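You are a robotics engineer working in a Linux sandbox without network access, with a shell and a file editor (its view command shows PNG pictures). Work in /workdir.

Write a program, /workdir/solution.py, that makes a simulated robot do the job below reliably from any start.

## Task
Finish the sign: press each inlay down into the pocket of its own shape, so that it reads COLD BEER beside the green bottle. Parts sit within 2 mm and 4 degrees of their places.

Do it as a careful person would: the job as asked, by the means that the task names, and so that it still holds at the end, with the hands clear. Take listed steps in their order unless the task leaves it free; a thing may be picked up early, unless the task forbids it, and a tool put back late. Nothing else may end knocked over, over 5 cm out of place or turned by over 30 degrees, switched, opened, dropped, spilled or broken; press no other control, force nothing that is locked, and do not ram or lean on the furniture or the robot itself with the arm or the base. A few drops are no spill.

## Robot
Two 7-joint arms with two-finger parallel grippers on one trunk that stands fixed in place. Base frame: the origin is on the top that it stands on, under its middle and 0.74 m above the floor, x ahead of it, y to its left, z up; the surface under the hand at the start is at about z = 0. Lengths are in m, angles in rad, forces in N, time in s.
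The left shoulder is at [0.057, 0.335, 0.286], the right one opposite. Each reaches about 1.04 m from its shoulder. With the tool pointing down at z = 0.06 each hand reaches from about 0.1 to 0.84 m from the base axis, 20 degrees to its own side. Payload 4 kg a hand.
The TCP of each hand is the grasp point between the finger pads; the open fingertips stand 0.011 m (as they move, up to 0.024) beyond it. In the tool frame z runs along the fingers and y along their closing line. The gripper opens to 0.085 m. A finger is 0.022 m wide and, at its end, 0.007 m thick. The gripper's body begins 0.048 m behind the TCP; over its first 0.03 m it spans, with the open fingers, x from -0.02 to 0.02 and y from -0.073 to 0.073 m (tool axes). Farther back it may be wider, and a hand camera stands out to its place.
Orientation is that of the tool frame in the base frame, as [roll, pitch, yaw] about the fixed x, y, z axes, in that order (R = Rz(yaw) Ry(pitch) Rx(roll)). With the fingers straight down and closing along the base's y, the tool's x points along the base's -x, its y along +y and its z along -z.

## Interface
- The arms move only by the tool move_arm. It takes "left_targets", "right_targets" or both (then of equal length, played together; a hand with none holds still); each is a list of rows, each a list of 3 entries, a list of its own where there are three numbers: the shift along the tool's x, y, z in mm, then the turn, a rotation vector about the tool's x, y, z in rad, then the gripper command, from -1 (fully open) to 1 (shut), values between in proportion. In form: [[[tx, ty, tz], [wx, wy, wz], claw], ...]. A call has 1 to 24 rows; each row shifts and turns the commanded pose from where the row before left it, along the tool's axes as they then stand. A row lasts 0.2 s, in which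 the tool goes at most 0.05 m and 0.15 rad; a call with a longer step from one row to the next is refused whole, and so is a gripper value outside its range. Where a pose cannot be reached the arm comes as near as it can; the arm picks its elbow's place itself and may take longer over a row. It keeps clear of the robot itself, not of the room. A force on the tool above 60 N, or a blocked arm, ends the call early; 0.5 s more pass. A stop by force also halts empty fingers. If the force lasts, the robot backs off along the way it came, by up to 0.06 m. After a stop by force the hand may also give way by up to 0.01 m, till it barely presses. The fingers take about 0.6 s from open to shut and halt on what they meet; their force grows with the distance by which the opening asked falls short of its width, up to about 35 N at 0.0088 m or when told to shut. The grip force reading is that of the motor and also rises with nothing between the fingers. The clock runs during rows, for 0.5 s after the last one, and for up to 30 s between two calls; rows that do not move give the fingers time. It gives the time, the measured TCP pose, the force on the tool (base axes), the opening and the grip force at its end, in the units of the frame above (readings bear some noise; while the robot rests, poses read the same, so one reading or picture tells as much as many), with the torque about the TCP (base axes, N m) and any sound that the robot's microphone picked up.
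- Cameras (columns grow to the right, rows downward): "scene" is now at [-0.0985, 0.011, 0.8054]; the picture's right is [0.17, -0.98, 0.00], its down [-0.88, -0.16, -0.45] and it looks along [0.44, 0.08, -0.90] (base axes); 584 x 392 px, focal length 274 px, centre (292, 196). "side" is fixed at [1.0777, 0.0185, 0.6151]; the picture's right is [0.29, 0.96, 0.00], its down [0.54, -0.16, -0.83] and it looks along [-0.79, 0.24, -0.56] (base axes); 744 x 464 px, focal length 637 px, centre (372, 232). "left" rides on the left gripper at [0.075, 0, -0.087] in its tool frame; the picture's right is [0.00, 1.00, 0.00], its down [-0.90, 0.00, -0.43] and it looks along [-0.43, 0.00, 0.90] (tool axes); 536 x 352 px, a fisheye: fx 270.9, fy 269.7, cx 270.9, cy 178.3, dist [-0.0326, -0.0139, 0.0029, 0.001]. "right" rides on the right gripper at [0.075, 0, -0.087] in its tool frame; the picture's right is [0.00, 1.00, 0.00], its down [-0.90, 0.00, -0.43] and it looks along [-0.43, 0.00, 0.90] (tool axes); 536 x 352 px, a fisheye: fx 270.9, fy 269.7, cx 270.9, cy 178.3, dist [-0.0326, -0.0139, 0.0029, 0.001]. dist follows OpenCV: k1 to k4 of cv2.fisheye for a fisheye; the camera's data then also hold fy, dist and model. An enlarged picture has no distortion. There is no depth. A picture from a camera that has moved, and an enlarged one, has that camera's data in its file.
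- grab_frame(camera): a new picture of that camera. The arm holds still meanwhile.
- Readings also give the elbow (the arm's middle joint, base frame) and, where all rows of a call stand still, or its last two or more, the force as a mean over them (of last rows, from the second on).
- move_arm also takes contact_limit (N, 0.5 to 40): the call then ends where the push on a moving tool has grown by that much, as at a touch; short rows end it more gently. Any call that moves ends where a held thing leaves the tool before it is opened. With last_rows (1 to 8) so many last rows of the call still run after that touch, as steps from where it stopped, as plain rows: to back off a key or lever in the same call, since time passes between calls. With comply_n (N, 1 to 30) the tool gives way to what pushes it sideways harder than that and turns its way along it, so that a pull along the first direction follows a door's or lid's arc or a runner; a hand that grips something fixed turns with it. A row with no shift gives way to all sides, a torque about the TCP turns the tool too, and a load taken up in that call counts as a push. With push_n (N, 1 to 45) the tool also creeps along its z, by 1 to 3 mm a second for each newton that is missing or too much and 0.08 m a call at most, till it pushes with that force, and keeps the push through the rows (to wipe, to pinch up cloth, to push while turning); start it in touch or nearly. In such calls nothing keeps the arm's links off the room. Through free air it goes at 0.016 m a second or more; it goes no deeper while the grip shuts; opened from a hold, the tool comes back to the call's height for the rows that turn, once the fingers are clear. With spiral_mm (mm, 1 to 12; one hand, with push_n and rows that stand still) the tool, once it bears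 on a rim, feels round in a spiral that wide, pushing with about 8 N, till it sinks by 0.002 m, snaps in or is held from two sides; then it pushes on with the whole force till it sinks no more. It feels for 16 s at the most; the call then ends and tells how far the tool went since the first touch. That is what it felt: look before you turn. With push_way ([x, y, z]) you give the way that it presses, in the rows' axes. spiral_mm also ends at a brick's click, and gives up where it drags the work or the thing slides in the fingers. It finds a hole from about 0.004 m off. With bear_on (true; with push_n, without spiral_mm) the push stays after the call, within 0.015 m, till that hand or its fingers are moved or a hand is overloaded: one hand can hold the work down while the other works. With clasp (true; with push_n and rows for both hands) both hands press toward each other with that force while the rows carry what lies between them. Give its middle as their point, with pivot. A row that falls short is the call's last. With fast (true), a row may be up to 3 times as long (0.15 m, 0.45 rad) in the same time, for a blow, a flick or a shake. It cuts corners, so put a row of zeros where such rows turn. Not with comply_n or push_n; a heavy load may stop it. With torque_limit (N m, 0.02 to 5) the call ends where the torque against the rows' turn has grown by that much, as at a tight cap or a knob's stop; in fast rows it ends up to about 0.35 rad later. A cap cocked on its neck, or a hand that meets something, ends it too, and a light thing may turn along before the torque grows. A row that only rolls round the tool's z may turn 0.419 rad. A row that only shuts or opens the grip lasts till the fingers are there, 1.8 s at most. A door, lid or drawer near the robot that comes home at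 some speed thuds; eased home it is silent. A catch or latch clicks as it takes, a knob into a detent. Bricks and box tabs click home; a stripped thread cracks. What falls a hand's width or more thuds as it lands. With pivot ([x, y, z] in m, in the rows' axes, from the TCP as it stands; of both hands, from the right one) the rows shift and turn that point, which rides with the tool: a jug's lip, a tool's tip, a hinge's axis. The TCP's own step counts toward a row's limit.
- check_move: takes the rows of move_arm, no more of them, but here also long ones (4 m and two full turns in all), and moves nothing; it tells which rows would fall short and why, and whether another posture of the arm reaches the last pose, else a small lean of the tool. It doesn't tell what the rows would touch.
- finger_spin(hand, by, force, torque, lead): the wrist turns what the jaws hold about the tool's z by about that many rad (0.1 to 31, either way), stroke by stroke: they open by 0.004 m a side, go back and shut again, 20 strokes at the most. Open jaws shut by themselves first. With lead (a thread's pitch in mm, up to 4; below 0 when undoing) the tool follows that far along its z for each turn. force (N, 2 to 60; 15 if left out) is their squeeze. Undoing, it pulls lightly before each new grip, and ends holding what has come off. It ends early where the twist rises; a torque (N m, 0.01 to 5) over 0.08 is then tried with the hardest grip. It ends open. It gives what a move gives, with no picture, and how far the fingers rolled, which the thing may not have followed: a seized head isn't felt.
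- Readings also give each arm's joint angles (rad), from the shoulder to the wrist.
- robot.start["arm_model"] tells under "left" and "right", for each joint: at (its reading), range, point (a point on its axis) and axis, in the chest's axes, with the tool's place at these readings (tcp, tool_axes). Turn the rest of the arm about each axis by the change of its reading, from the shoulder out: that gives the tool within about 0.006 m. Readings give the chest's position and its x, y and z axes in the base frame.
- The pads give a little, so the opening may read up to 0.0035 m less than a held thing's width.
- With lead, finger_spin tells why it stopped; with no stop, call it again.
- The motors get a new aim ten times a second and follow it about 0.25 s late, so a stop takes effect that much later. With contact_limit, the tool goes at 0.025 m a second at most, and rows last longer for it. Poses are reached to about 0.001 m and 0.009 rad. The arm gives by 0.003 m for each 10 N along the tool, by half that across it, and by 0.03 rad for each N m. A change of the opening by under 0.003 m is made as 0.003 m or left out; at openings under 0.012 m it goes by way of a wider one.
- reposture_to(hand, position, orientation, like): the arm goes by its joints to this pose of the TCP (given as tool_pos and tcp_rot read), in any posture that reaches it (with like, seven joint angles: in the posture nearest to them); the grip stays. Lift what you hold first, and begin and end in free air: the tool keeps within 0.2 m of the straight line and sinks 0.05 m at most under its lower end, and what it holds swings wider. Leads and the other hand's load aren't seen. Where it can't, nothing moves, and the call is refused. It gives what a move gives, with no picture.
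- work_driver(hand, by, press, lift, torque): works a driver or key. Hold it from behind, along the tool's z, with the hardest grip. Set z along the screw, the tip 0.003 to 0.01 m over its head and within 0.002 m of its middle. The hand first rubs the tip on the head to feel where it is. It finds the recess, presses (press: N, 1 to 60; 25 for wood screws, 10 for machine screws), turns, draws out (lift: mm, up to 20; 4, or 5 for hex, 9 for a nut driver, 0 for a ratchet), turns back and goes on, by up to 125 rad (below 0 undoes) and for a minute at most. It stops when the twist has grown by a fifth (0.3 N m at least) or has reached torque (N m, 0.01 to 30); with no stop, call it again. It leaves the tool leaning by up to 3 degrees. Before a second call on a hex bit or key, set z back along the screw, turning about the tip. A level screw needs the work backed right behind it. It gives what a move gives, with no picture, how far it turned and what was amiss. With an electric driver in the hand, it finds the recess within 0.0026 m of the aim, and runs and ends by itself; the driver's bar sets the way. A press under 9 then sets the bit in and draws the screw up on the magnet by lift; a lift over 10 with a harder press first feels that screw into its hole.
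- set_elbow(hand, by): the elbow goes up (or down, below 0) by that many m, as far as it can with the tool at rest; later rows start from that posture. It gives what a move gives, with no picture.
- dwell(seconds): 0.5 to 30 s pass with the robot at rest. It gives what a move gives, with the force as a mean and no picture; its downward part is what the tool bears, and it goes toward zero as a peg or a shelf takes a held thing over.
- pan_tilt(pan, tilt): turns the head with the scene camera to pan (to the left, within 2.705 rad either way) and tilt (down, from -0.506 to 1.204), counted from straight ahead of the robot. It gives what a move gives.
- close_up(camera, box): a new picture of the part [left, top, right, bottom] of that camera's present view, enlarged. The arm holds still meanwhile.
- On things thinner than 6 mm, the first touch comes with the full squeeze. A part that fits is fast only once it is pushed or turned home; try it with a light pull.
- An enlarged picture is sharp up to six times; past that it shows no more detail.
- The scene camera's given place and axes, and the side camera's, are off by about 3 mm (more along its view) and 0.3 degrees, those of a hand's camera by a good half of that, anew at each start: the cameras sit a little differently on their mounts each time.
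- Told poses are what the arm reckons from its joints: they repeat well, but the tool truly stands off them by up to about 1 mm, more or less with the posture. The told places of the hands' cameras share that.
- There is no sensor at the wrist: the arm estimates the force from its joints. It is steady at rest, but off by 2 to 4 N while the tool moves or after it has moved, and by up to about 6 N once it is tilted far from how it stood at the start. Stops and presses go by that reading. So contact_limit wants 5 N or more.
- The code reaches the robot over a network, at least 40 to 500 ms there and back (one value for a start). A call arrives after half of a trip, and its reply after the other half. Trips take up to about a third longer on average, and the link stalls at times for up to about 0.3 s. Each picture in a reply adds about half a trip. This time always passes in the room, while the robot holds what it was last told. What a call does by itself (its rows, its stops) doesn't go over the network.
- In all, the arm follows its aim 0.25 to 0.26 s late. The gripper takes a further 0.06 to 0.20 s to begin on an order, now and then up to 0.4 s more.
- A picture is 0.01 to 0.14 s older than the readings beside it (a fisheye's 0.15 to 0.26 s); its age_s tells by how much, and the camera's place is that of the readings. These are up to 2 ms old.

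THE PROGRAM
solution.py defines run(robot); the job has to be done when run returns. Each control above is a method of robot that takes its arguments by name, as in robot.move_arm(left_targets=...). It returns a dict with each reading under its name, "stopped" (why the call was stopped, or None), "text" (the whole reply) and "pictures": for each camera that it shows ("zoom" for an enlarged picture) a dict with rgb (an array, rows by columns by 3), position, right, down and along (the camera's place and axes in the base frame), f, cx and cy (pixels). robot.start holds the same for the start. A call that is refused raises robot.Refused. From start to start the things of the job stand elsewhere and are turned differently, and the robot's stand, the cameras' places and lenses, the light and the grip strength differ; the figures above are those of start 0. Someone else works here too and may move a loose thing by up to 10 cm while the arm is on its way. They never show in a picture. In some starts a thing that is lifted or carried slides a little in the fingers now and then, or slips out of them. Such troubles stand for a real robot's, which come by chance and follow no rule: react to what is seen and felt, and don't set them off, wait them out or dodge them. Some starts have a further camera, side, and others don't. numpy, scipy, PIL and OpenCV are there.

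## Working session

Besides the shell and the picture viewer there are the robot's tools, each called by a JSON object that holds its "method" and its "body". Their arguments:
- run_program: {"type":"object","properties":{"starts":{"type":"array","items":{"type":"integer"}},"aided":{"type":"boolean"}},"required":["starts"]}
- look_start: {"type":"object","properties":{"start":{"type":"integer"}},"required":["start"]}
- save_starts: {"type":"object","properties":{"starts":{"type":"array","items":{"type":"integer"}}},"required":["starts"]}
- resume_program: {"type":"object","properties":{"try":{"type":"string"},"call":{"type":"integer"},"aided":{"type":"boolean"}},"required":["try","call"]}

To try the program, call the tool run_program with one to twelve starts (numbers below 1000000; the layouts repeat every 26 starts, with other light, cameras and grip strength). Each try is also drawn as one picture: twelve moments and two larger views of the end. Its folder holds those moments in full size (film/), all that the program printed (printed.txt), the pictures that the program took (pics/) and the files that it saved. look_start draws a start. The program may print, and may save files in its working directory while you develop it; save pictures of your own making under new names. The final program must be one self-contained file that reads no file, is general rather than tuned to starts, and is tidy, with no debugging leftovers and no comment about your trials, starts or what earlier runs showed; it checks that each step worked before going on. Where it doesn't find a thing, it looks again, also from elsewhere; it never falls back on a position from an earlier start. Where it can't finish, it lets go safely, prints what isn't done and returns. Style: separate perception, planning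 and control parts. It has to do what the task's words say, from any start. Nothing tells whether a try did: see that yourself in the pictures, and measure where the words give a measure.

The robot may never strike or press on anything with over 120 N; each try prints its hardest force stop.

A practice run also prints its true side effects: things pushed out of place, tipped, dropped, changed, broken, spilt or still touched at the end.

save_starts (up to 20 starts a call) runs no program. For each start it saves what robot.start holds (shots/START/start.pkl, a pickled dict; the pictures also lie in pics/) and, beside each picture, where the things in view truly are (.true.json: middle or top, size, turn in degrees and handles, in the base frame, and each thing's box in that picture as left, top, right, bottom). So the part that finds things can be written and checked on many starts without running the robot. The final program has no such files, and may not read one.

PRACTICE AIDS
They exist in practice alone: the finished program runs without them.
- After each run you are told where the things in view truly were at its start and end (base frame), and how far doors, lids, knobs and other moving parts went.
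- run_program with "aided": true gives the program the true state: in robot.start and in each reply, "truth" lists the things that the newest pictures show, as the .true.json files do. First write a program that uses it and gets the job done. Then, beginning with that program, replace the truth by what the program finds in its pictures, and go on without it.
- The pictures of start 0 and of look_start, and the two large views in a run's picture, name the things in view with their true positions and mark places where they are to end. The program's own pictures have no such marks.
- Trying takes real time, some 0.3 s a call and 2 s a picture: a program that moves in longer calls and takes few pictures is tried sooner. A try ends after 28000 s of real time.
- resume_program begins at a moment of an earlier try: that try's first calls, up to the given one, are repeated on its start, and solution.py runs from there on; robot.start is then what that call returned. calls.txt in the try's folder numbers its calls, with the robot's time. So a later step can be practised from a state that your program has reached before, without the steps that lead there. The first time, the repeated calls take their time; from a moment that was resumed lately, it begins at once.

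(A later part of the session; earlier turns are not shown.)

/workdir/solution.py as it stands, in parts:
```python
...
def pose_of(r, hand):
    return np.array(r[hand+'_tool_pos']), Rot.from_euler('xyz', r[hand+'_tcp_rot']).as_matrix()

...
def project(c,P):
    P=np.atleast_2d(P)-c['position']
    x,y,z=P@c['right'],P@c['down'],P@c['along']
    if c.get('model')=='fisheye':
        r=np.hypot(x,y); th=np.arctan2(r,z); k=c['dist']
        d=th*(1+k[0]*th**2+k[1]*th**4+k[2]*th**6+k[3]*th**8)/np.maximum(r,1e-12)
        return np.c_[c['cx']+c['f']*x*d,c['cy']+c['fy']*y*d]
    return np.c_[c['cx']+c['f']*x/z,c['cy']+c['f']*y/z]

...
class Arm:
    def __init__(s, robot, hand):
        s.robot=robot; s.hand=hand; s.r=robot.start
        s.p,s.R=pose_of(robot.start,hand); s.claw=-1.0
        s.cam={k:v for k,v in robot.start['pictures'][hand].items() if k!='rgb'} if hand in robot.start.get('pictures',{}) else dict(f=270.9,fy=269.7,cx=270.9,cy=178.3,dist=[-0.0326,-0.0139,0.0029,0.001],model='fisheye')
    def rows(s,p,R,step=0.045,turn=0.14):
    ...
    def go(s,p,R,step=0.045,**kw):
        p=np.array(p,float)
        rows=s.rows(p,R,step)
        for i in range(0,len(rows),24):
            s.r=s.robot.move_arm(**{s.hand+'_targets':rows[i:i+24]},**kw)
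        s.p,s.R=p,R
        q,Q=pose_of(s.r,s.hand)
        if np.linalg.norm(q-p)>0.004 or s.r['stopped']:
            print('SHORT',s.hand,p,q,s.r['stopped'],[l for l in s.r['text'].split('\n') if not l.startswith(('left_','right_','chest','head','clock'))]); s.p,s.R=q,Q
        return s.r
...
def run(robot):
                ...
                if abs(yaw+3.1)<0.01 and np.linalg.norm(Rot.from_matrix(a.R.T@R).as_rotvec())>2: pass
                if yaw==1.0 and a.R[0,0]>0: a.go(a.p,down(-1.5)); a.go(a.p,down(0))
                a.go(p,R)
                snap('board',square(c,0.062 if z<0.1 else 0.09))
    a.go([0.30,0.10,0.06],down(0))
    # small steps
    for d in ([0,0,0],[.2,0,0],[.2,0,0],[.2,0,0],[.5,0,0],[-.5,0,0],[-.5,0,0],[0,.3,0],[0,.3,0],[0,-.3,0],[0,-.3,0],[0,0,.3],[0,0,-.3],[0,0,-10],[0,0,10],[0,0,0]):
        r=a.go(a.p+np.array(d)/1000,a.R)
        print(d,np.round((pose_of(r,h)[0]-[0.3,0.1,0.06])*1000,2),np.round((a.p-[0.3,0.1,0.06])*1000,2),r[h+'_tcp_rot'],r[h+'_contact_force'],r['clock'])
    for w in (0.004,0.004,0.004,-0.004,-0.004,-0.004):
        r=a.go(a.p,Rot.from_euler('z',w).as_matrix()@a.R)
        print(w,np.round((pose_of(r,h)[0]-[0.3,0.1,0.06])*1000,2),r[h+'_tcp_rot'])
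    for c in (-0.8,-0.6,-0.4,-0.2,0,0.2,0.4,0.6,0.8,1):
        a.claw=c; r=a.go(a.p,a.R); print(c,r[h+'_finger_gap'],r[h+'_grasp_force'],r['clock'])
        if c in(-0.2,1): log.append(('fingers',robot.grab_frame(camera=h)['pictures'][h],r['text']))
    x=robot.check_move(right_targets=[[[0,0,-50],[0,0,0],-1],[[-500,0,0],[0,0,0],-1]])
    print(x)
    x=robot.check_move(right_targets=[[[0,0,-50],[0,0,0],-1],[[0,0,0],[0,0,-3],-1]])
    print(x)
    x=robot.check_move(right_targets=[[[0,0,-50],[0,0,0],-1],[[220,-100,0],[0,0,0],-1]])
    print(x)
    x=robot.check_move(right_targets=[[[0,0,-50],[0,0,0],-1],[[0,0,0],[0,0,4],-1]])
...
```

```bash
cd /workdir; cat > dev/core.py <<'EOF'
import cv2
import numpy as np
from scipy.ndimage import map_coordinates
from scipy.spatial.transform import Rotation

MM = 0.001
THICKNESS = 18 * MM
POCKET_DEPTH = 5 * MM
LEAD_IN = 0.5 * MM
BOARD_SIZE = (284, 158)
OUTLINES = {
    "C": [[(9, 0), (29, 0), (38, 9), (38, 17), (27, 17), (27, 14), (24, 11), (14, 11), (11, 14), (11, 34),
           (14, 37), (24, 37), (27, 34), (27, 31), (38, 31), (38, 39), (29, 48), (9, 48), (0, 39), (0, 9)]],
    "O": [[(9, 0), (29, 0), (38, 9), (38, 39), (29, 48), (9, 48), (0, 39), (0, 9)],
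          [(14, 11), (11, 14), (11, 34), (14, 37), (24, 37), (27, 34), (27, 14), (24, 11)]],
    "L": [[(0, 0), (38, 0), (38, 12), (12, 12), (12, 48), (0, 48)]],
    "D": [[(0, 0), (27, 0), (38, 11), (38, 37), (27, 48), (0, 48)],
          [(11, 11), (11, 37), (23, 37), (27, 33), (27, 15), (23, 11)]],
    "B": [[(0, 0), (31, 0), (38, 7), (38, 18), (32, 24), (38, 30), (38, 41), (31, 48), (0, 48)],
          [(11, 10), (11, 19), (26, 19), (26, 10)], [(11, 29), (11, 38), (26, 38), (26, 29)]],
    "E": [[(0, 0), (38, 0), (38, 10.5), (11, 10.5), (11, 19), (31, 19), (31, 29), (11, 29), (11, 37.5),
           (38, 37.5), (38, 48), (0, 48)]],
    "R": [[(0, 0), (11, 0), (11, 18), (18, 18), (26, 0), (38, 0), (29.5, 20.5), (38, 30), (38, 41), (31, 48),
           (0, 48)], [(11, 28), (11, 38), (26, 38), (26, 28)]],
    "bottle": [[(3, 0), (31, 0), (34, 3), (34, 67), (23.5, 86), (23, 112), (24.5, 113), (24.5, 120), (9.5, 120),
                (9.5, 113), (11, 112), (10.5, 86), (0, 67), (0, 3)]],
}
POCKETS = [("C", -104, 36), ("O", -52, 36), ("L", 0, 36), ("D", 52, 36),
           ("B", -104, -36), ("E", -52, -36), ("E", 0, -36), ("R", 52, -36), ("bottle", 106, 0)]


def frame(position=(0, 0, 0), turn=(0, 0, 0)):
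    T = np.eye(4)
    T[:3, :3] = Rotation.from_rotvec(turn).as_matrix()
    T[:3, 3] = position
    return T


def flat(x, y, z, yaw=0.0):
    return frame((x, y, z), (0, 0, yaw))

inv = np.linalg.inv

def apply(T, points):
    return np.asarray(points) @ T[:3, :3].T + T[:3, 3]


def twist(T):
    return np.r_[T[:3, 3], Rotation.from_matrix(T[:3, :3]).as_rotvec()]


def yaw_of(T):
    return np.arctan2(T[1, 0] - T[0, 1], T[0, 0] + T[1, 1])


def raised(T, dz):
    return flat(0, 0, dz) @ T


def with_z(points, z):
    return np.c_[points, np.broadcast_to(z, len(points))]


def sample_rings(rings, step=MM, margin=1.2 * MM):
    points, normals = [], []
    for ring in rings:
        for a, b in zip(ring, np.roll(ring, -1, axis=0)):
            length = np.linalg.norm(b - a)
            if length > 2 * margin:
                along = (b - a) / length
                count = int((length - 2 * margin) / step) + 1
                s = length / 2 + (np.arange(count) - (count - 1) / 2) * step
                points.append(a + s[:, None] * along)
                normals.append(np.tile([along[1], -along[0]], (count, 1)))
    return np.vstack(points), np.vstack(normals)


class Shape:
    CELL = 0.25 * MM
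    def __init__(self, name, outline):
        self.name = name
        self.half = np.max(outline[0], axis=0) * MM / 2
        self.rings = [np.array(ring) * MM - self.half for ring in outline]
        self.points, self.normals = sample_rings(self.rings)
        self.rim_points, self.rim_normals = sample_rings(self.rings[:1])
        self.bevel = 0.0 if name in ("B", "R", "bottle") else 0.5 * MM
        self.tint = np.float32([-1, 1, 0] if name == "bottle" else [0, 0, 1])
        self.origin = -self.half - 30 * MM
        mask = np.zeros(np.int32(-2 * self.origin[::-1] / self.CELL) + 1, np.uint8)
        cv2.fillPoly(mask, [np.int32(np.round((r - self.origin) / self.CELL * 16)) for r in self.rings], 1, shift=4)
        outside, inside = (cv2.distanceTransform(m, cv2.DIST_L2, 5) for m in (1 - mask, mask))
        self.field = (outside - inside) * self.CELL

    def distance(self, points):
        cell = (points[..., :2] - self.origin) / self.CELL
        return map_coordinates(self.field, [cell[..., 1], cell[..., 0]], order=1, mode="nearest")

    def hides(self, eye, points, margin, heights=np.linspace(-THICKNESS, 0, 7)):
        share = (heights[:, None] - points[:, 2]) / (eye[2] - points[:, 2])
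        on_ray = points + share[..., None] * (eye - points)
        return ((self.distance(on_ray) < margin) & (share > 0)).any(axis=0)

    def box(self, margin=0.0):
        x, y = self.half + margin
        return np.array([(a * x, b * y, z) for a in (-1, 0, 1) for b in (-1, 0, 1) for z in (0, -THICKNESS)])

    def edges(self, eye):
        p, n = self.points, self.normals
        slope = np.sum((eye[:2] - p) * n, axis=1) / eye[2]
        facing = slope > 0
        norm = np.hypot(1, slope)
        inset = self.bevel * (1 - 1 / norm)
        drop = self.bevel * (1 - abs(slope) / norm)
        points = with_z(p - n * inset[:, None], np.where(facing, drop - THICKNESS, -drop))
        hidden = facing & self.hides(eye, points + with_z(n, 0) * 1.2 * MM, 0.7 * MM)
        keep = ~hidden
        return points[keep], with_z(n, 0)[keep]

    def pocket_edges(self, eye):
        p, n = self.rim_points, self.rim_normals
        slope = np.sum((p - eye[:2]) * n, axis=1) / eye[2]
        floor = slope > -0.1
        points = with_z(p + n * np.where(floor, -0.07 * MM, LEAD_IN)[:, None], np.where(floor, -POCKET_DEPTH, -0.2 * MM))
        keep = (slope > 0) | (slope < -0.2)
        return points[keep], with_z(n, 0)[keep]


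SHAPES = {name: Shape(name, outline) for name, outline in OUTLINES.items()}


def camera_pose(data):
    T = np.eye(4)
    T[:3, :3] = Rotation.from_matrix(np.c_[data["right"], data["down"], data["along"]]).as_matrix()
    T[:3, 3] = data["position"]
    return T


def to_pixels(lens, q):
    x, y, z = q[..., 0], q[..., 1], q[..., 2]
    if lens.get("model") == "fisheye":
        radius = np.maximum(np.hypot(x, y), 1e-9)
        angle = np.arctan2(radius, z)
        scale = angle * np.polyval(np.r_[lens["dist"][::-1], 1], angle ** 2) / radius
    else:
        scale = 1 / np.maximum(z, 1e-3)
    return np.stack([lens["cx"] + lens["f"] * x * scale, lens["cy"] + lens.get("fy", lens["f"]) * y * scale], axis=-1) - 0.5


class Picture:
    def __init__(self, data, correction=np.eye(4), tool=None, gap=0.0):
        self.lens = data
        self.rgb = cv2.GaussianBlur(np.float32(data["rgb"]), (0, 0), 0.7)
        self.told = camera_pose(data)
        self.pose = self.told @ correction
        self.tool, self.gap = tool, gap

    def pixels(self, points):
        return to_pixels(self.lens, apply(inv(self.pose), points))

    def inside(self, pixels, margin):
        height, width = self.rgb.shape[:2]
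        return ((pixels > margin) & (pixels < np.array([width, height]) - 1 - margin)).all(axis=-1)

    def behind_fingers(self, points):
        if self.tool is None:
            return np.zeros(len(points), bool)
        to_tool = inv(self.tool)
        eye, q = apply(to_tool, self.pose[:3, 3]), apply(to_tool, points)
        hidden = np.zeros(len(points), bool)
        for x in (0.013, 0.0, -0.013):
            y, z = (eye + ((x - eye[0]) / np.minimum(q[:, 0] - eye[0], -1e-6))[:, None] * (q - eye))[:, 1:].T
            side = abs(y) - self.gap / 2
            hidden |= (z < fingertip(self.gap) + 2 * MM) & (side > -2 * MM) & (side < 12 * MM + np.maximum(0.02 - z, 0) * 0.8)
            hidden |= z < -0.04
        return hidden


def fingertip(gap):
    link = 0.05715
    return 0.011 + np.sqrt(link ** 2 - (gap / 2 - 0.005) ** 2) - np.sqrt(link ** 2 - 0.0375 ** 2)


def find_steps(picture, image, points, normals, reach):
    """Image places of the strongest bright-to-dark step across each edge point."""
    start = picture.pixels(points)
    along = picture.pixels(points + np.cross([0, 0, 1], normals) * 1e-4) - start
    along /= np.linalg.norm(along, axis=1)[:, None]
    across = along[:, ::-1] * [1, -1]
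    across *= np.sign(np.sum((picture.pixels(points + normals * 1e-4) - start) * across, axis=1))[:, None]
    s = np.arange(-reach - 1, reach + 1.01, 0.5)
    at = start[:, None, None] + s[:, None, None] * across[:, None, None] + np.arange(-2, 3)[:, None] * along[:, None, None]
    profile = map_coordinates(image, [at[..., 1], at[..., 0]], order=1, mode="nearest").mean(axis=2)
    fall = profile[:, :-2] - profile[:, 2:]
    i, j = np.arange(len(points)), np.clip(fall.argmax(axis=1), 1, fall.shape[1] - 2)
    before, peak, after = fall[i, j - 1], fall[i, j], fall[i, j + 1]
    offset = s[j + 1] + 0.25 * np.clip((before - after) / np.minimum(before - 2 * peak + after, -1e-9), -2, 2)
    clear = (peak > 1.5) & (peak >= before) & (peak >= after)
    return start + offset[:, None] * across, across, clear


class Fit:
    def __init__(self, pose, support, count, residual):
        self.pose, self.support, self.count, self.residual = pose, support, count, residual


def fit_edges(picture, edges, tint, guess, spread, reaches, blockers=(), prior=None, draw=None):
    image = picture.rgb @ np.float32(tint)
    pose, prior = guess, guess if prior is None else prior
    weight_prior = np.diag(1 / np.asarray(spread, float) ** 2)
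    focal = picture.lens["f"]
    for reach in reaches:
        eye = apply(inv(pose), picture.pose[:3, 3])
        local, normals = edges(eye)
        points = apply(pose, local)
        pixel = np.median(apply(inv(picture.pose), points)[:, 2]) / focal
        reach_px = max(2.0, np.ceil(reach / pixel))
        keep = picture.inside(picture.pixels(points), 4) & ~picture.behind_fingers(points)
        for shape, place in blockers:
            back = inv(place)
            keep &= ~shape.hides(apply(back, picture.pose[:3, 3]), apply(back, points), 1.5 * MM + reach)
        if keep.sum() < 12:
            return Fit(pose, 0.0, 0, np.inf)
        local, normals = local[keep], normals[keep]
        found, across, clear = find_steps(picture, image, points[keep], normals @ pose[:3, :3].T, reach_px)
        def misses(T):
            return np.sum((picture.pixels(apply(T, local)) - found) * across, axis=1) * pixel
        for scale in (0.6, 0.3, 0.2):
            miss = misses(pose)
            J = np.stack([misses(pose @ frame(d[:3], d[3:])) - miss for d in np.eye(6) * 1e-6], axis=1) / 1e-6
            w = clear / (1 + (miss / max(scale * reach, 0.5 * pixel)) ** 2) ** 2 / max(0.25 * MM, reach / 2) ** 2
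            H = J.T @ (J * w[:, None]) + weight_prior
            step = -np.linalg.solve(H, J.T @ (w * miss) + weight_prior @ twist(inv(prior) @ pose))
            pose = pose @ frame(step[:3], step[3:])
    miss = misses(pose)
    good = clear & (abs(miss) < max(0.3 * MM, pixel))
    if draw is not None:
        draw.append((picture.pixels(apply(pose, local)), found, good, miss, local, normals))
    return Fit(pose, good.mean(), int(good.sum()), float(np.median(abs(miss[clear]))) if clear.any() else np.inf)


def pocket_pose(index):
    _, x, y = POCKETS[index]
    return flat(x * MM, y * MM, 0)


def board_edges(indices, origin=np.eye(4)):
    def edges(eye):
        parts = []
        for index in indices:
            shift = (inv(origin) @ pocket_pose(index))[:3, 3]
            points, normals = SHAPES[POCKETS[index][0]].pocket_edges(eye - shift)
            parts.append((points + shift, normals))
        return np.vstack([p for p, _ in parts]), np.vstack([n for _, n in parts])
    return edges


FINGERS_DOWN = np.diag([-1.0, 1.0, -1.0, 1.0])
CAMERA_MOUNT = frame((0.075, 0, -0.087), (0, -0.4451, 0)) @ flat(0, 0, 0, np.pi / 2)


class Arm:
    def __init__(self, robot, hand):
        self.robot, self.hand = robot, hand
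        self.lens = {k: v for k, v in robot.start["pictures"][hand].items()}
        self.correction = np.eye(4)
        self.claw = -1.0
        self.read(robot.start)
        self.aim = self.pose

    def read(self, reply):
        self.reply = reply
        self.pose = np.eye(4)
        self.pose[:3, :3] = Rotation.from_euler("xyz", reply[self.hand + "_tcp_rot"]).as_matrix()
        self.pose[:3, 3] = reply[self.hand + "_tool_pos"]
        self.gap = reply[self.hand + "_finger_gap"]
        self.force = np.array(reply[self.hand + "_contact_force"])

    def rows(self, start, end, step=0.045, turn=0.14):
        spin = twist(inv(start) @ end)[3:]
        shift = end[:3, 3] - start[:3, 3]
        count = int(max(1, np.ceil(np.linalg.norm(shift) / step), np.ceil(np.linalg.norm(spin) / turn)))
        rows = []
        for i in range(count):
            axes = (start @ frame(turn=spin * i / count))[:3, :3]
            rows.append([(axes.T @ shift / count / MM).tolist(), (spin / count).tolist(), self.claw])
        return rows

    def move(self, *poses, rest=0, step=0.045, **options):
        rows, at = [], self.aim
        for pose in poses:
            rows += self.rows(at, pose, step)
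            at = pose
        rows += [[[0, 0, 0], [0, 0, 0], self.claw]] * rest
        for i in range(0, len(rows), 24):
            self.read(self.robot.move_arm(**{self.hand + "_targets": rows[i:i + 24]}, **options))
            if self.reply["stopped"]:
                break
        off = twist(inv(at) @ self.pose)
        arrived = np.linalg.norm(off[:3]) < 3 * MM and np.linalg.norm(off[3:]) < 0.02 and not self.reply["stopped"]
        self.aim = at if arrived else self.pose
        return arrived

    def set_gap(self, gap):
        self.claw = float(np.clip(1 - 2 * gap / 0.085, -1, 1))

    def look(self, points):
        pixels = to_pixels(self.lens, apply(inv(self.pose @ CAMERA_MOUNT @ self.correction), points))
        height, width = self.lens["rgb"].shape[:2]
        low = np.clip(np.floor(pixels.min(axis=0)), 0, [width - 20, height - 20])
        high = np.clip(np.ceil(pixels.max(axis=0)), low + 20, [width, height])
        data = self.robot.close_up(camera=self.hand, box=[int(v) for v in (*low, *high)])["pictures"]["zoom"]
        return Picture(data, self.correction, self.pose, self.gap)
EOF
cat dev/core.py > solution.py; cat >> solution.py <<'EOF'

import pickle
def note(r):
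    return [l for l in r['text'].split('\n') if not l.startswith(('left_','right_','chest','head','clock','right joints','left joints'))]
def run(robot):
    np.set_printoptions(precision=2,suppress=True,linewidth=200)
    a=Arm(robot,'right'); log=[]
    def st(tag): print(tag,a.pose[:3,3]*1000,'aim',a.aim[:3,3]*1000,'F',a.force,a.reply['right_moment'],'gap',a.gap,a.reply['clock'],a.reply['stopped'],note(a.reply))
    def keep(tag,pic,extra=None): log.append((tag,pic.lens,pic.tool,pic.gap,a.correction.copy(),extra))
    B=flat(0.285,0.13,0.018,np.pi/2)
    cal=[]
    for yaw in (0,-np.pi/2,-np.pi+0.1):
        T=flat(0.285,0.13,0.09,yaw)@FINGERS_DOWN@frame((-0.06,0,0))
        a.move(T,rest=4)
        pic=a.look(apply(B,[(x,y,0) for x in(-.08,0,.08) for y in(-.07,0,.07)])); keep('cal',pic)
        print('mount',twist(inv(CAMERA_MOUNT)@inv(a.pose)@pic.told)*1000)
        f=fit_edges(pic,board_edges(range(9)),(0,1,0),B,[.005,.005,.005,.01,.01,.01],[.004,.003,.002,.001,.0005,.0003])
        c=twist(inv(pic.told)@B@inv(f.pose)@pic.pose); cal.append(c)
        print('cal',c*1000,f.support,f.count,f.residual*1000)
    c=np.mean(cal,0); a.correction=frame(c[:3],c[3:])
    T=robot.start['truth']
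    for name,ti,pi,mode in (('R',7,7,'steps'),('D',3,3,'spiral'),('E',5,5,'off')):
        sh=SHAPES[name]; th=T[ti]
        X=flat(*th['centre'][:2],0.018,np.radians(th['yaw']))
        opts=[flat(0,0,fingertip(0.048)-0.010,k*np.pi)@FINGERS_DOWN for k in(0,1)]
        G=opts[1]
        def yawtool(T): return np.arctan2(-T[1,0],-T[0,0])
        def route(T):
            y0=(yawtool(a.aim)-0.9)%(2*np.pi); y1=(yawtool(T)-0.9)%(2*np.pi)
            mid=flat(*(a.aim[:3,3]+T[:3,3])/2,(y0+y1)/2+0.9)@FINGERS_DOWN
            return mid,T
        a.set_gap(0.062)
        a.move(*route(raised(X@G,0.05)@frame((-0.03,0,0))),rest=3)
        pic=a.look(apply(X,sh.box(0.008))); keep('loose',pic,(name,X))
        f=fit_edges(pic,sh.edges,sh.tint,X,[.005,.005,.002,.01,.01,.1],[.003,.002,.001,.0005,.0003])
        print('loose',twist(inv(X)@f.pose)*1000,f.support,f.count,f.residual*1000)
        X=flat(*f.pose[:2,3],0.018,yaw_of(f.pose))
        a.move(raised(X@G,0.025),X@G,rest=1); st('down')
        a.claw=1.0; a.move(a.aim,rest=4); st('shut')
        H=inv(a.pose)@X
        pic=a.look(apply(X,sh.box(0.005))); keep('gripped',pic,(name,X))
        f=fit_edges(pic,sh.edges,sh.tint,X,[.005,.005,.003,.02,.02,.05],[.003,.002,.001,.0005,.0003])
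        print('gripped',twist(inv(X)@f.pose)*1000,f.support,f.count,f.residual*1000)
        H=inv(a.pose)@f.pose
        P=B@pocket_pose(pi)
        over=raised(P,0.018+0.022)@inv(H)
        a.move(raised(a.aim,0.04)); a.move(*route(over@frame((-0.04,0,0))),rest=4); st('over')
        pic=a.look(np.vstack([apply(a.pose@H,sh.box(0.004)),apply(P,sh.box(0.006)[::2])])); keep('both',pic,(name,a.pose@H,pi))
        f=fit_edges(pic,sh.edges,sh.tint,a.pose@H,[.003,.003,.003,.02,.02,.05],[.002,.001,.0005,.0003])
        print('held',twist(inv(a.pose@H)@f.pose)*1000,f.support,f.count,f.residual*1000)
        H=inv(a.pose)@f.pose
        g=fit_edges(pic,board_edges([pi],pocket_pose(pi)),(0,1,0),P,[.002,.002,.001,.003,.003,.005],[.002,.001,.0005,.0003],[(sh,f.pose)])
        print('pocket',twist(inv(P)@g.pose)*1000,g.support,g.count,g.residual*1000)
        P=g.pose
        def err(): return twist(inv(P)@a.pose@H)*1000
        goal=raised(P,0.018+0.002)@inv(H)
        a.move(raised(goal,0.02),goal,rest=3); print('err',err())
        pic=a.look(apply(a.pose@H,sh.box(0.012))); keep('near',pic,(name,a.pose@H,pi))
        f=fit_edges(pic,sh.edges,sh.tint,a.pose@H,[.003,.003,.003,.02,.02,.05],[.002,.001,.0005,.0003])
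        print('held',twist(inv(a.pose@H)@f.pose)*1000,f.support,f.count,f.residual*1000)
        if mode=='steps':
            for k in range(12):
                a.aim0=a.aim; tgt=raised(a.aim,-0.0012)
                a.move(tgt,rest=2); a.aim=tgt; st('step'); print('   err',err())
                if a.force[2]>30: break
        else:
            if mode=='off': a.move(a.aim@frame((0.0012,0.0008,0)),rest=2); print('err',err())
            a.move(a.aim,rest=3,push_n=25,spiral_mm=2); st('spiral'); print('   err',err())
        pic=a.look(apply(a.pose@H,sh.box(0.012))); keep('in',pic,(name,a.pose@H,pi))
        f=fit_edges(pic,sh.edges,sh.tint,a.pose@H,[.003,.003,.003,.02,.02,.05],[.002,.001,.0005,.0003])
        print('in',twist(inv(P)@f.pose)*1000,f.support,f.count,f.residual*1000)
        a.move(a.aim,rest=2); st('rest')
        if mode=='steps': a.move(a.pose,rest=2); st('relax')
        a.set_gap(0.054); a.move(a.aim,rest=3); st('open')
        a.move(raised(a.aim,0.04),rest=3); st('up')
        S=raised(P,0.013)
        pic=a.look(apply(S,sh.box(0.015))); keep('seated',pic,(name,S,pi))
        f=fit_edges(pic,sh.edges,sh.tint,S,[.003,.003,.003,.02,.02,.05],[.002,.001,.0005,.0003])
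        print('seated',twist(inv(P)@f.pose)*1000,f.support,f.count,f.residual*1000)
        print([t for t in robot.grab_frame(camera='right')['truth'] if t['name']==th['name']])
        pickle.dump(log,open('log.pkl','wb'))
EOF
python3 -c "
import solution as s, numpy as np
print(s.CAMERA_MOUNT.round(3), [s.fingertip(g) for g in (0.085,0.062,0.048,0.034,0.012,0)])"
```

```text
[[ 0.    -0.903 -0.431  0.075]
 [ 1.     0.     0.     0.   ]
 [ 0.    -0.431  0.903 -0.087]
 [ 0.     0.     0.     1.   ]] [np.float64(0.010999999999999989), np.float64(0.018767007001168727), np.float64(0.0217729491929435), np.float64(0.023749717255021195), np.float64(0.025015011311207), np.float64(0.024804618073957778)]
```

{"method": "run_program", "body": {"starts": [0], "aided": true}}

```text
start 0: the program ran to its end; ended at 117 s after 71 calls; force stops 0; side effects: none; picture: runs/005_start0/film.png
truly, at the start (base frame, m): letter-c inlay middle [0.441, 0.232, 0.009], turned 100.0 degrees; letter-o inlay middle [0.13, -0.121, 0.009], turned -149.0 degrees; letter-l inlay middle [0.52, 0.311, 0.009], turned 1.0 degrees; letter-d inlay middle [0.471, -0.124, 0.009], turned -55.0 degrees; letter-b inlay middle [0.443, 0.314, 0.009], turned -107.0 degrees; letter-e inlay middle [0.451, 0.065, 0.009], turned -164.0 degrees; letter-e inlay middle [0.434, 0.15, 0.009], turned 101.0 degrees; letter-r inlay middle [0.319, -0.094, 0.009], turned -93.0 degrees; bottle-shaped inlay middle [0.259, 0.317, 0.009], turned -91.0 degrees; sign board middle [0.285, 0.13, 0.009], turned 90.0 degrees
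truly, at the end (base frame, m): letter-c inlay middle [0.441, 0.232, 0.009], turned 100.0 degrees; letter-o inlay middle [0.13, -0.121, 0.009], turned -149.0 degrees; letter-l inlay middle [0.52, 0.311, 0.009], turned 1.0 degrees; letter-d inlay middle [0.249, 0.182, 0.021], turned 91.0 degrees; letter-b inlay middle [0.443, 0.314, 0.009], turned -107.0 degrees; letter-e inlay middle [0.322, 0.077, 0.021], turned 90.0 degrees; letter-e inlay middle [0.434, 0.15, 0.009], turned 101.0 degrees; letter-r inlay middle [0.322, 0.182, 0.021], turned 90.0 degrees; bottle-shaped inlay middle [0.259, 0.317, 0.009], turned -91.0 degrees; sign board middle [0.285, 0.129, 0.009], turned 90.0 degrees
 -0.06] gap 0.0541 88.0 None []
up [247.5 184.5  78.2] aim [247.5 184.5  78.2] F [-0.4  0.8 -1.2] [-0.12, -0.14, -0.08] gap 0.0541 89.4 None []
seated [-0.19  0.46 11.68 -0.12 12.65 11.71] 0.8078817733990148 164 0.04590848537247784
[{'name': 'letter-d inlay', 'centre': [0.249, 0.182, 0.021], 'size': [0.038, 0.048, 0.018], 'yaw': 91.0, 'tilt': 0, 'foot_top_z': [0.012, 0.03]}]
loose [-1.07  0.6  -0.37 -0.87  5.51 -7.73] 1.0 242 0.049729665117254546
down [452.   63.3  29.3] aim [452.2   64.72  29.77] F [-0.3 -0.4  0.3] [0.07, -0.05, 0.06] gap 0.062 95.3 None []
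shut [451.9  64.1  29.6] aim [452.2   64.72  29.77] F [-0.3 -0.1  0. ] [0.08, -0.05, 0.08] gap 0.0479 97.1 None []
gripped [-0.64  0.97 -1.16 -4.51 -4.49  2.89] 0.7674418604651163 132 0.025952969761220517
over [321.1  39.   70.5] aim [321.45  39.14  70.93] F [-0.1  0.3 -1.2] [0.02, -0.02, -0.09] gap 0.0479 102.5 None []
held [ 0.31 -0.26  1.06  5.61 -9.49 -0.08] 0.6294117647058823 107 0.006882826280490996
pocket [ 0.22 -0.6  -0.03  0.4  -0.27  1.16] 1.0 168 0.021913121794875562
err [-0.56 -0.18 19.54  0.73  0.3  -1.19]
held [ -0.01  -0.06  -0.06   1.59 -12.67  -0.63] 0.8823529411764706 150 0.02271229261015854
err [ 0.63 -0.98 19.34  0.73  0.3  -1.19]
spiral [322.   77.2  41.6] aim [322.   77.2  41.6] F [-2.1  0.2  1.6] [0.22, -0.31, 0.02] gap 0.0479 112.0 stopped in row 4 (right hand): it sank and bears again, or is held from two sides; the commanded pose is now the measured one ['the right tool went since the first touch: [-0.0007, -0.0029, -0.006]', 'stopped in row 4 (right hand): it sank and bears again, or is held from two sides; the commanded pose is now the measured one']
   err [ -1.8   -0.17  11.92   1.71 -13.7    1.81]
in [  0.09  -0.23  13.34  -0.78 -14.71   2.24] 0.7 119 0.013348747689948176
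rest [322.2  77.3  41.6] aim [322.   77.2  41.6] F [-2.1 -0.8  1.1] [0.19, -0.3, 0.05] gap 0.0479 113.5 None []
open [322.2  77.3  41.5] aim [322.   77.2  41.6] F [-1.8 -0.8  0.6] [0.17, -0.29, 0.05] gap 0.0541 115.1 None []
up [322.5  77.7  81.4] aim [322.   77.2  81.6] F [-0.5 -0.2 -0.4] [0.07, -0.13, 0.0] gap 0.0541 116.5 None []
seated [-1.43 -0.51 11.67 -2.97 -2.32  3.41] 0.8305785123966942 201 0.01768705698040262
[{'name': 'letter-e inlay', 'centre': [0.322, 0.077, 0.021], 'size': [0.038, 0.048, 0.018], 'yaw': 90.0, 'tilt': 0, 'foot_top_z': [0.012, 0.03]}, {'name': 'letter-e inlay', 'centre': [0.434, 0.15, 0.009], 'size': [0.038, 0.048, 0.018], 'yaw': 101.0, 'tilt': 0, 'foot_top_z': [0.0, 0.018]}]
```

```bash
cd /workdir; cut -c1-330 runs/005_start0/printed.txt
```

```text
mount [-0.04  0.    0.22 -0.26 -1.17 -0.59]
cal [-0.31 -0.09 -3.92 -0.19  1.51  3.09] 0.8865116279069768 953 0.05613961622197476
mount [ 0.13  0.18  0.14 -0.6  -0.32 -0.2 ]
cal [-0.41  0.28 -3.62 -2.2  -2.44  1.25] 0.914179104477612 735 0.05093896839806702
mount [ 0.28 -0.11 -0.22  0.85  0.37 -1.78]
cal [-0.05  0.63 -3.34 -4.02 -1.    2.03] 0.9306506849315068 1087 0.056773269224035396
loose [ 0.15  1.03 -0.2   1.73  4.23 -5.21] 1.0 218 0.018067127126437762
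down [320.5 -94.2  29.7] aim [320.02 -94.21  29.77] F [-0.1 -0.7  0.4] [0.11, -0.09, -0.01] gap 0.062 16.4 None []
shut [320.4 -94.3  29.8] aim [320.02 -94.21  29.77] F [-0.1 -0.9  0.4] [0.14, 0.01, 0.07] gap 0.0479 18.4 None []
gripped [-0.47  0.5  -0.42  6.09  6.1  -4.01] 1.0 144 0.013035714578615267
over [321.4 142.3  70.4] aim [321.1  142.47  69.98] F [-1.5 -1.   0.3] [0.17, -0.19, -0.01] gap 0.0479 26.5 None []
held [-0.21 -0.13  0.37 -1.04 -0.34  1.82] 0.8541666666666666 123 0.012480227846048766
pocket [ 0.06 -0.82  0.07 -0.16 -0.51 -1.86] 0.9548872180451128 127 0.022980644713756184
err [-0.05 -0.18 20.68 -2.79  1.28 -1.52]
held [-0.15  0.11 -0.14 -0.06 -0.98 -0.51] 0.9375 135 0.020119366541138224
step [322.2 182.8  49.3] aim [321.75 182.74  48.72] F [-1.6 -0.6 -1. ] [0.19, -0.18, -0.15] gap 0.0479 29.8 None []
   err [ 0.05 -0.48 19.38 -2.79  1.28 -1.52]
step [322.  182.9  47.9] aim [321.75 182.74  47.52] F [-1.7 -0.4 -1.1] [0.09, -0.23, -0.11] gap 0.0479 31.0 None []
   err [ 0.15 -0.28 17.98 -2.79  1.28 -1.52]
step [321.9 182.7  46.9] aim [321.75 182.74  46.32] F [-1.7 -0.7 -0.8] [0.19, -0.15, -0.1] gap 0.0479 32.2 None []
   err [-0.05 -0.18 16.98 -2.79  1.28 -1.52]
step [321.7 182.7  46.6] aim [321.75 182.74  45.12] F [-1.7 -0.9 -0.3] [0.2, -0.15, -0.09] gap 0.0479 33.5 None []
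   err [-0.06 -0.01 16.68 -4.79  2.28 -1.53]
step [321.7 182.6  44.7] aim [321.75 182.74  43.92] F [-1.4 -1.  -0.2] [0.17, -0.12, -0.07] gap 0.0479 34.7 None []
   err [-0.15  0.02 14.78 -2.79  1.28 -1.52]
step [321.7 182.7  42.7] aim [321.75 182.74  42.72] F [-1.8 -1.5 -0.2] [0.14, -0.24, 0.01] gap 0.0479 35.9 None []
   err [-0.05  0.02 12.78 -2.79  1.28 -1.52]
step [321.8 182.6  42.1] aim [321.75 182.74  41.52] F [-1.7 -1.4  0.6] [0.15, -0.24, 0.07] gap 0.0479 37.1 None []
   err [-0.15 -0.08 12.18 -2.79  1.28 -1.52]
step [321.8 182.7  42. ] aim [321.75 182.74  40.32] F [-1.8 -1.7  2.6] [0.11, -0.19, 0.07] gap 0.0479 38.4 None []
   err [-0.06 -0.07 12.08 -1.79  2.28 -1.51]
step [321.8 182.7  42. ] aim [321.75 182.74  39.12] F [-2.1 -2.4  4.2] [0.06, -0.14, 0.08] gap 0.0479 39.6 None []
   err [-0.06 -0.07 12.08 -1.79  2.28 -1.51]
step [321.9 182.8  41.9] aim [321.75 182.74  37.92] F [-2.4 -3.2  6. ] [0.03, -0.1, 0.09] gap 0.0479 40.8 None []
   err [ 0.04 -0.15 11.98  0.21  2.28  0.5 ]
step [321.9 182.9  41.9] aim [321.75 182.74  36.72] F [-3.  -4.5  9.5] [0.0, -0.03, 0.1] gap 0.0479 42.0 None []
   err [ 0.14 -0.12 11.98  2.21  2.28  0.5 ]
step [321.9 182.9  41.9] aim [321.75 182.74  35.52] F [-3.4 -5.1 11.3] [-0.03, -0.01, 0.1] gap 0.0479 43.3 None []
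   err [ 0.14 -0.12 11.98  2.21  2.28  0.5 ]
in [-0.12  0.14 11.75  0.07  4.55  2.22] 0.6643356643356644 95 0.014276446382514288
rest [321.9 182.9  41.9] aim [321.9 182.9  41.9] F [-3.4 -5.  11.1] [-0.03, -0.02, 0.1] gap 0.0479 44.7 None []
relax [321.9 183.   41.9] aim [321.9 182.9  41.9] F [-3.3 -4.9 11.1] [-0.02, -0.01, 0.09] gap 0.0479 45.9 None []
open [321.9 182.9  41.9] aim [321.9 182.9  41.9] F [-1.5 -1.5 -0.1] [0.17, -0.18, 0.09] gap 0.0541 47.9 None []
up [322.2 182.9  76. ] aim [322.2 182.9  76. ] F [ 0.1 -0.8  1. ] [0.05, -0.04, 0.06] gap 0.0541 49.4 None []
seated [ 0.19 -0.   11.81 -0.62  0.79  3.72] 0.7389162561576355 150 0.014967924324830855
[{'name': 'letter-r inlay', 'centre': [0.321, 0.182, 0.021], 'size': [0.038, 0.048, 0.018], 'yaw': 90.0, 'tilt': 0, 'foot_top_z': [0.012, 0.03]}]
loose [ 1.3   0.53 -0.41  1.44  1.69 -6.93] 0.9905660377358491 210 0.03555702517756384
down [ 472.  -125.1   29.7] aim [ 472.18 -124.76   29.77] F [0.5 0.5 1.2] [0.03, 0.01, 0.03] gap 0.062 56.5 None []
shut [ 472.3 -125.1   30.6] aim [ 472.18 -124.76   29.77] F [0.2 0.4 0.9] [0.01, 0.09, -0.01] gap 0.0479 58.3 None []
gripped [-0.74 -0.1  -1.29 -0.33 13.62  1.48] 0.8716216216216216 129 0.0070596681518209185
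over [248.4 143.1  71.3] aim [249.02 142.9   71.36] F [-0.2 -0.3  0.8] [0.11, -0.05, -0.07] gap 0.0479 64.7 None []
held [-0.   -0.23  0.89  2.86 -3.88 -1.36] 0.831081081081081 123 0.02995360593000517
pocket [ 0.16 -0.68 -0.26 -0.06 -0.06 -0.05] 1.0 96 0.006730751016286713
err [-0.32  0.53 20.25  1.42  0.8  -1.5 ]
held [ 0.2   0.2  -0.05  2.37 -0.88 -0.35] 0.8243243243243243 122 0.017076188088822105
spiral [249.6 183.3  42.3] aim [249.6 183.3  42.3] F [ 0.8 -3.9  9.6] [-0.01, -0.35, -0.12] gap 0.0479 84.2 None ['the right tool went since the first touch: [0.0002, -0.0001, -0.0046]']
   err [-0.02 -0.14 11.57  4.48 16.83 10.49]
in [-0.24  0.23 11.53  4.96 16.96  6.74] 0.6486486486486487 96 0.0058685862075210865
rest [249.5 183.4  42.3] aim [249.6 183.3  42.3] F [ 0.8 -3.7  9.6] [0.0, -0.33, -0.12] gap 0.0479 85.8 None []
open [249.2 183.2  42.4] aim [249.6 183.3  42.3] F [-0.7  0.5  0. ] [0.0, -0.27, -0.06] gap 0.0541 88.0 None []
up [247.5 184.5  78.2] aim [247.5 184.5  78.2] F [-0.4  0.8 -1.2] [-0.12, -0.14, -0.08] gap 0.0541 89.4 None []
seated [-0.19  0.46 11.68 -0.12 12.65 11.71] 0.8078817733990148 164 0.04590848537247784
[{'name': 'letter-d inlay', 'centre': [0.249, 0.182, 0.021], 'size': [0.038, 0.048, 0.018], 'yaw': 91.0, 'tilt': 0, 'foot_top_z': [0.012, 0.03]}]
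loose [-1.07  0.6  -0.37 -0.87  5.51 -7.73] 1.0 242 0.049729665117254546
down [452.   63.3  29.3] aim [452.2   64.72  29.77] F [-0.3 -0.4  0.3] [0.07, -0.05, 0.06] gap 0.062 95.3 None []
shut [451.9  64.1  29.6] aim [452.2   64.72  29.77] F [-0.3 -0.1  0. ] [0.08, -0.05, 0.08] gap 0.0479 97.1 None []
gripped [-0.64  0.97 -1.16 -4.51 -4.49  2.89] 0.7674418604651163 132 0.025952969761220517
over [321.1  39.   70.5] aim [321.45  39.14  70.93] F [-0.1  0.3 -1.2] [0.02, -0.02, -0.09] gap 0.0479 102.5 None []
held [ 0.31 -0.26  1.06  5.61 -9.49 -0.08] 0.6294117647058823 107 0.006882826280490996
pocket [ 0.22 -0.6  -0.03  0.4  -0.27  1.16] 1.0 168 0.021913121794875562
err [-0.56 -0.18 19.54  0.73  0.3  -1.19]
held [ -0.01  -0.06  -0.06   1.59 -12.67  -0.63] 0.8823529411764706 150 0.02271229261015854
err [ 0.63 -0.98 19.34  0.73  0.3  -1.19]
spiral [322.   77.2  41.6] aim [322.   77.2  41.6] F [-2.1  0.2  1.6] [0.22, -0.31, 0.02] gap 0.0479 112.0 stopped in row 4 (right hand): it sank and bears again, or is held from two sides; the commanded pose is now the measured one ['the right tool went since the first touch: [-0.0007, -0.0029, -0.006]', 'stopped in row 4 (righ
   err [ -1.8   -0.17  11.92   1.71 -13.7    1.81]
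in [  0.09  -0.23  13.34  -0.78 -14.71   2.24] 0.7 119 0.013348747689948176
rest [322.2  77.3  41.6] aim [322.   77.2  41.6] F [-2.1 -0.8  1.1] [0.19, -0.3, 0.05] gap 0.0479 113.5 None []
open [322.2  77.3  41.5] aim [322.   77.2  41.6] F [-1.8 -0.8  0.6] [0.17, -0.29, 0.05] gap 0.0541 115.1 None []
up [322.5  77.7  81.4] aim [322.   77.2  81.6] F [-0.5 -0.2 -0.4] [0.07, -0.13, 0.0] gap 0.0541 116.5 None []
seated [-1.43 -0.51 11.67 -2.97 -2.32  3.41] 0.8305785123966942 201 0.01768705698040262
[{'name': 'letter-e inlay', 'centre': [0.322, 0.077, 0.021], 'size': [0.038, 0.048, 0.018], 'yaw': 90.0, 'tilt': 0, 'foot_top_z': [0.012, 0.03]}, {'name': 'letter-e inlay', 'centre': [0.434, 0.15, 0.009], 'size': [0.038, 0.048, 0.018], 'yaw': 101.0, 'tilt': 0, 'foot_top_z': [0.0, 0.018]}]
```

View /workdir/runs/005_start0/film.png

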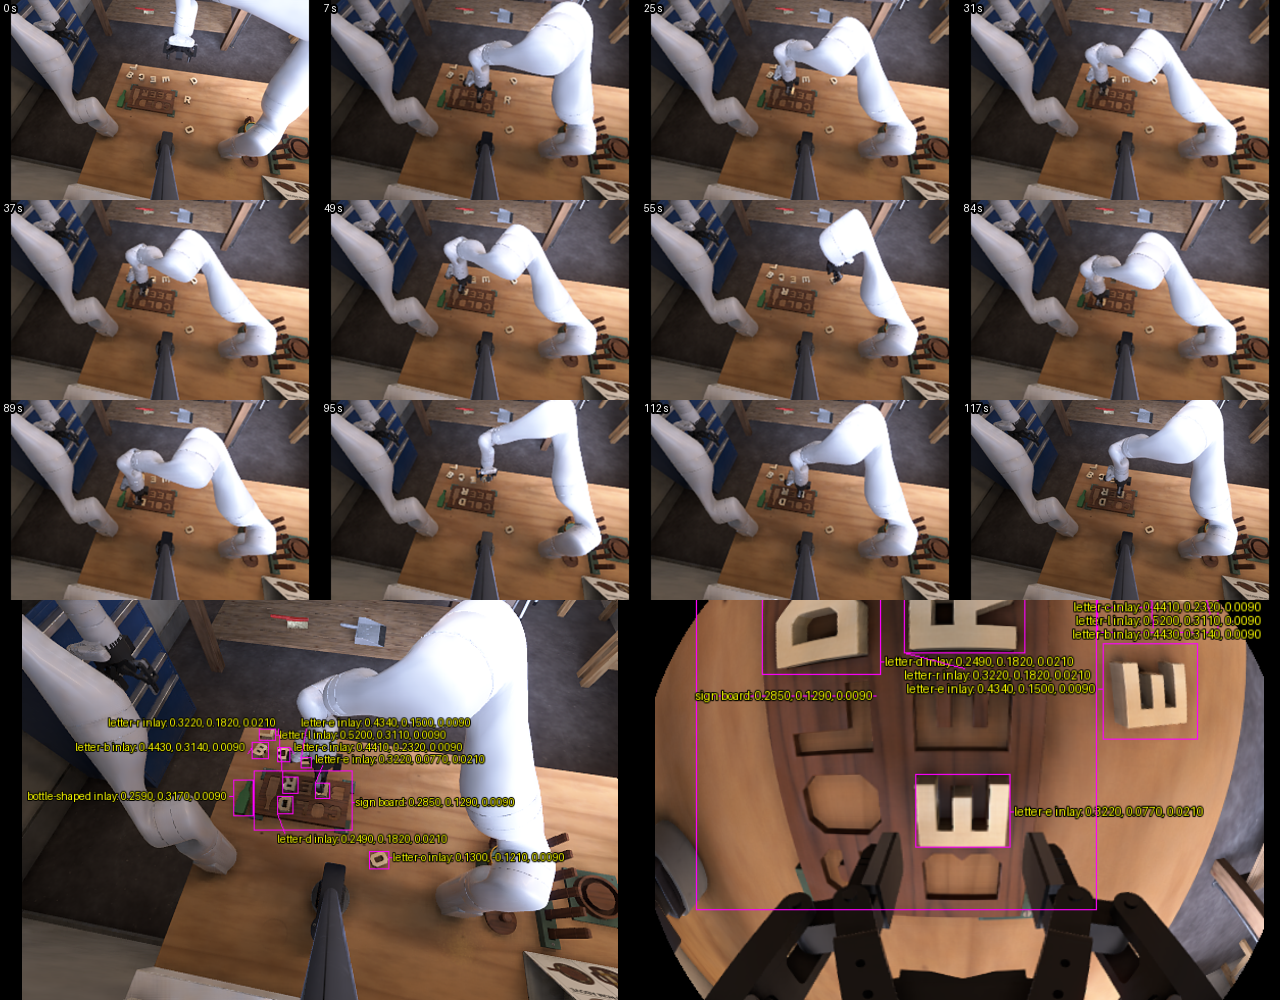

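```bash
cd /workdir; cat > dev/v3.py <<'EOF'
import sys,pickle; sys.path.insert(0,'dev')
from core import *
np.set_printoptions(precision=2,suppress=True,linewidth=200)
L=pickle.load(open('runs/005_start0/log.pkl','rb'))
ims=[]
for tag,lens,tool,gap,cor,ex in L:
    if tag in('gripped','both','in','seated'):
        pic=Picture(lens,cor,tool,gap); sh=SHAPES[ex[0]]; d=[]
        f=fit_edges(pic,sh.edges,sh.tint,ex[1],[.003,.003,.003,.02,.02,.05],[.002,.001,.0005,.0003],draw=d)
        im=lens['rgb'][:,:,::-1].copy()
        q,found,good,miss,_,_=d[0]
        for a,b,g in zip(q,found,good):
            cv2.circle(im,tuple(np.int32(a*16)),16,(0,255,0) if g else (0,0,255),-1,cv2.LINE_AA,4)
        cv2.putText(im,tag,(5,20),0,0.6,(255,255,255)); ims.append(im)
cv2.imwrite('m1.png',np.vstack([np.hstack(ims[i*4:i*4+4]) for i in range(3)]))
EOF
python3 dev/v3.py
```

```text
(no output)
```

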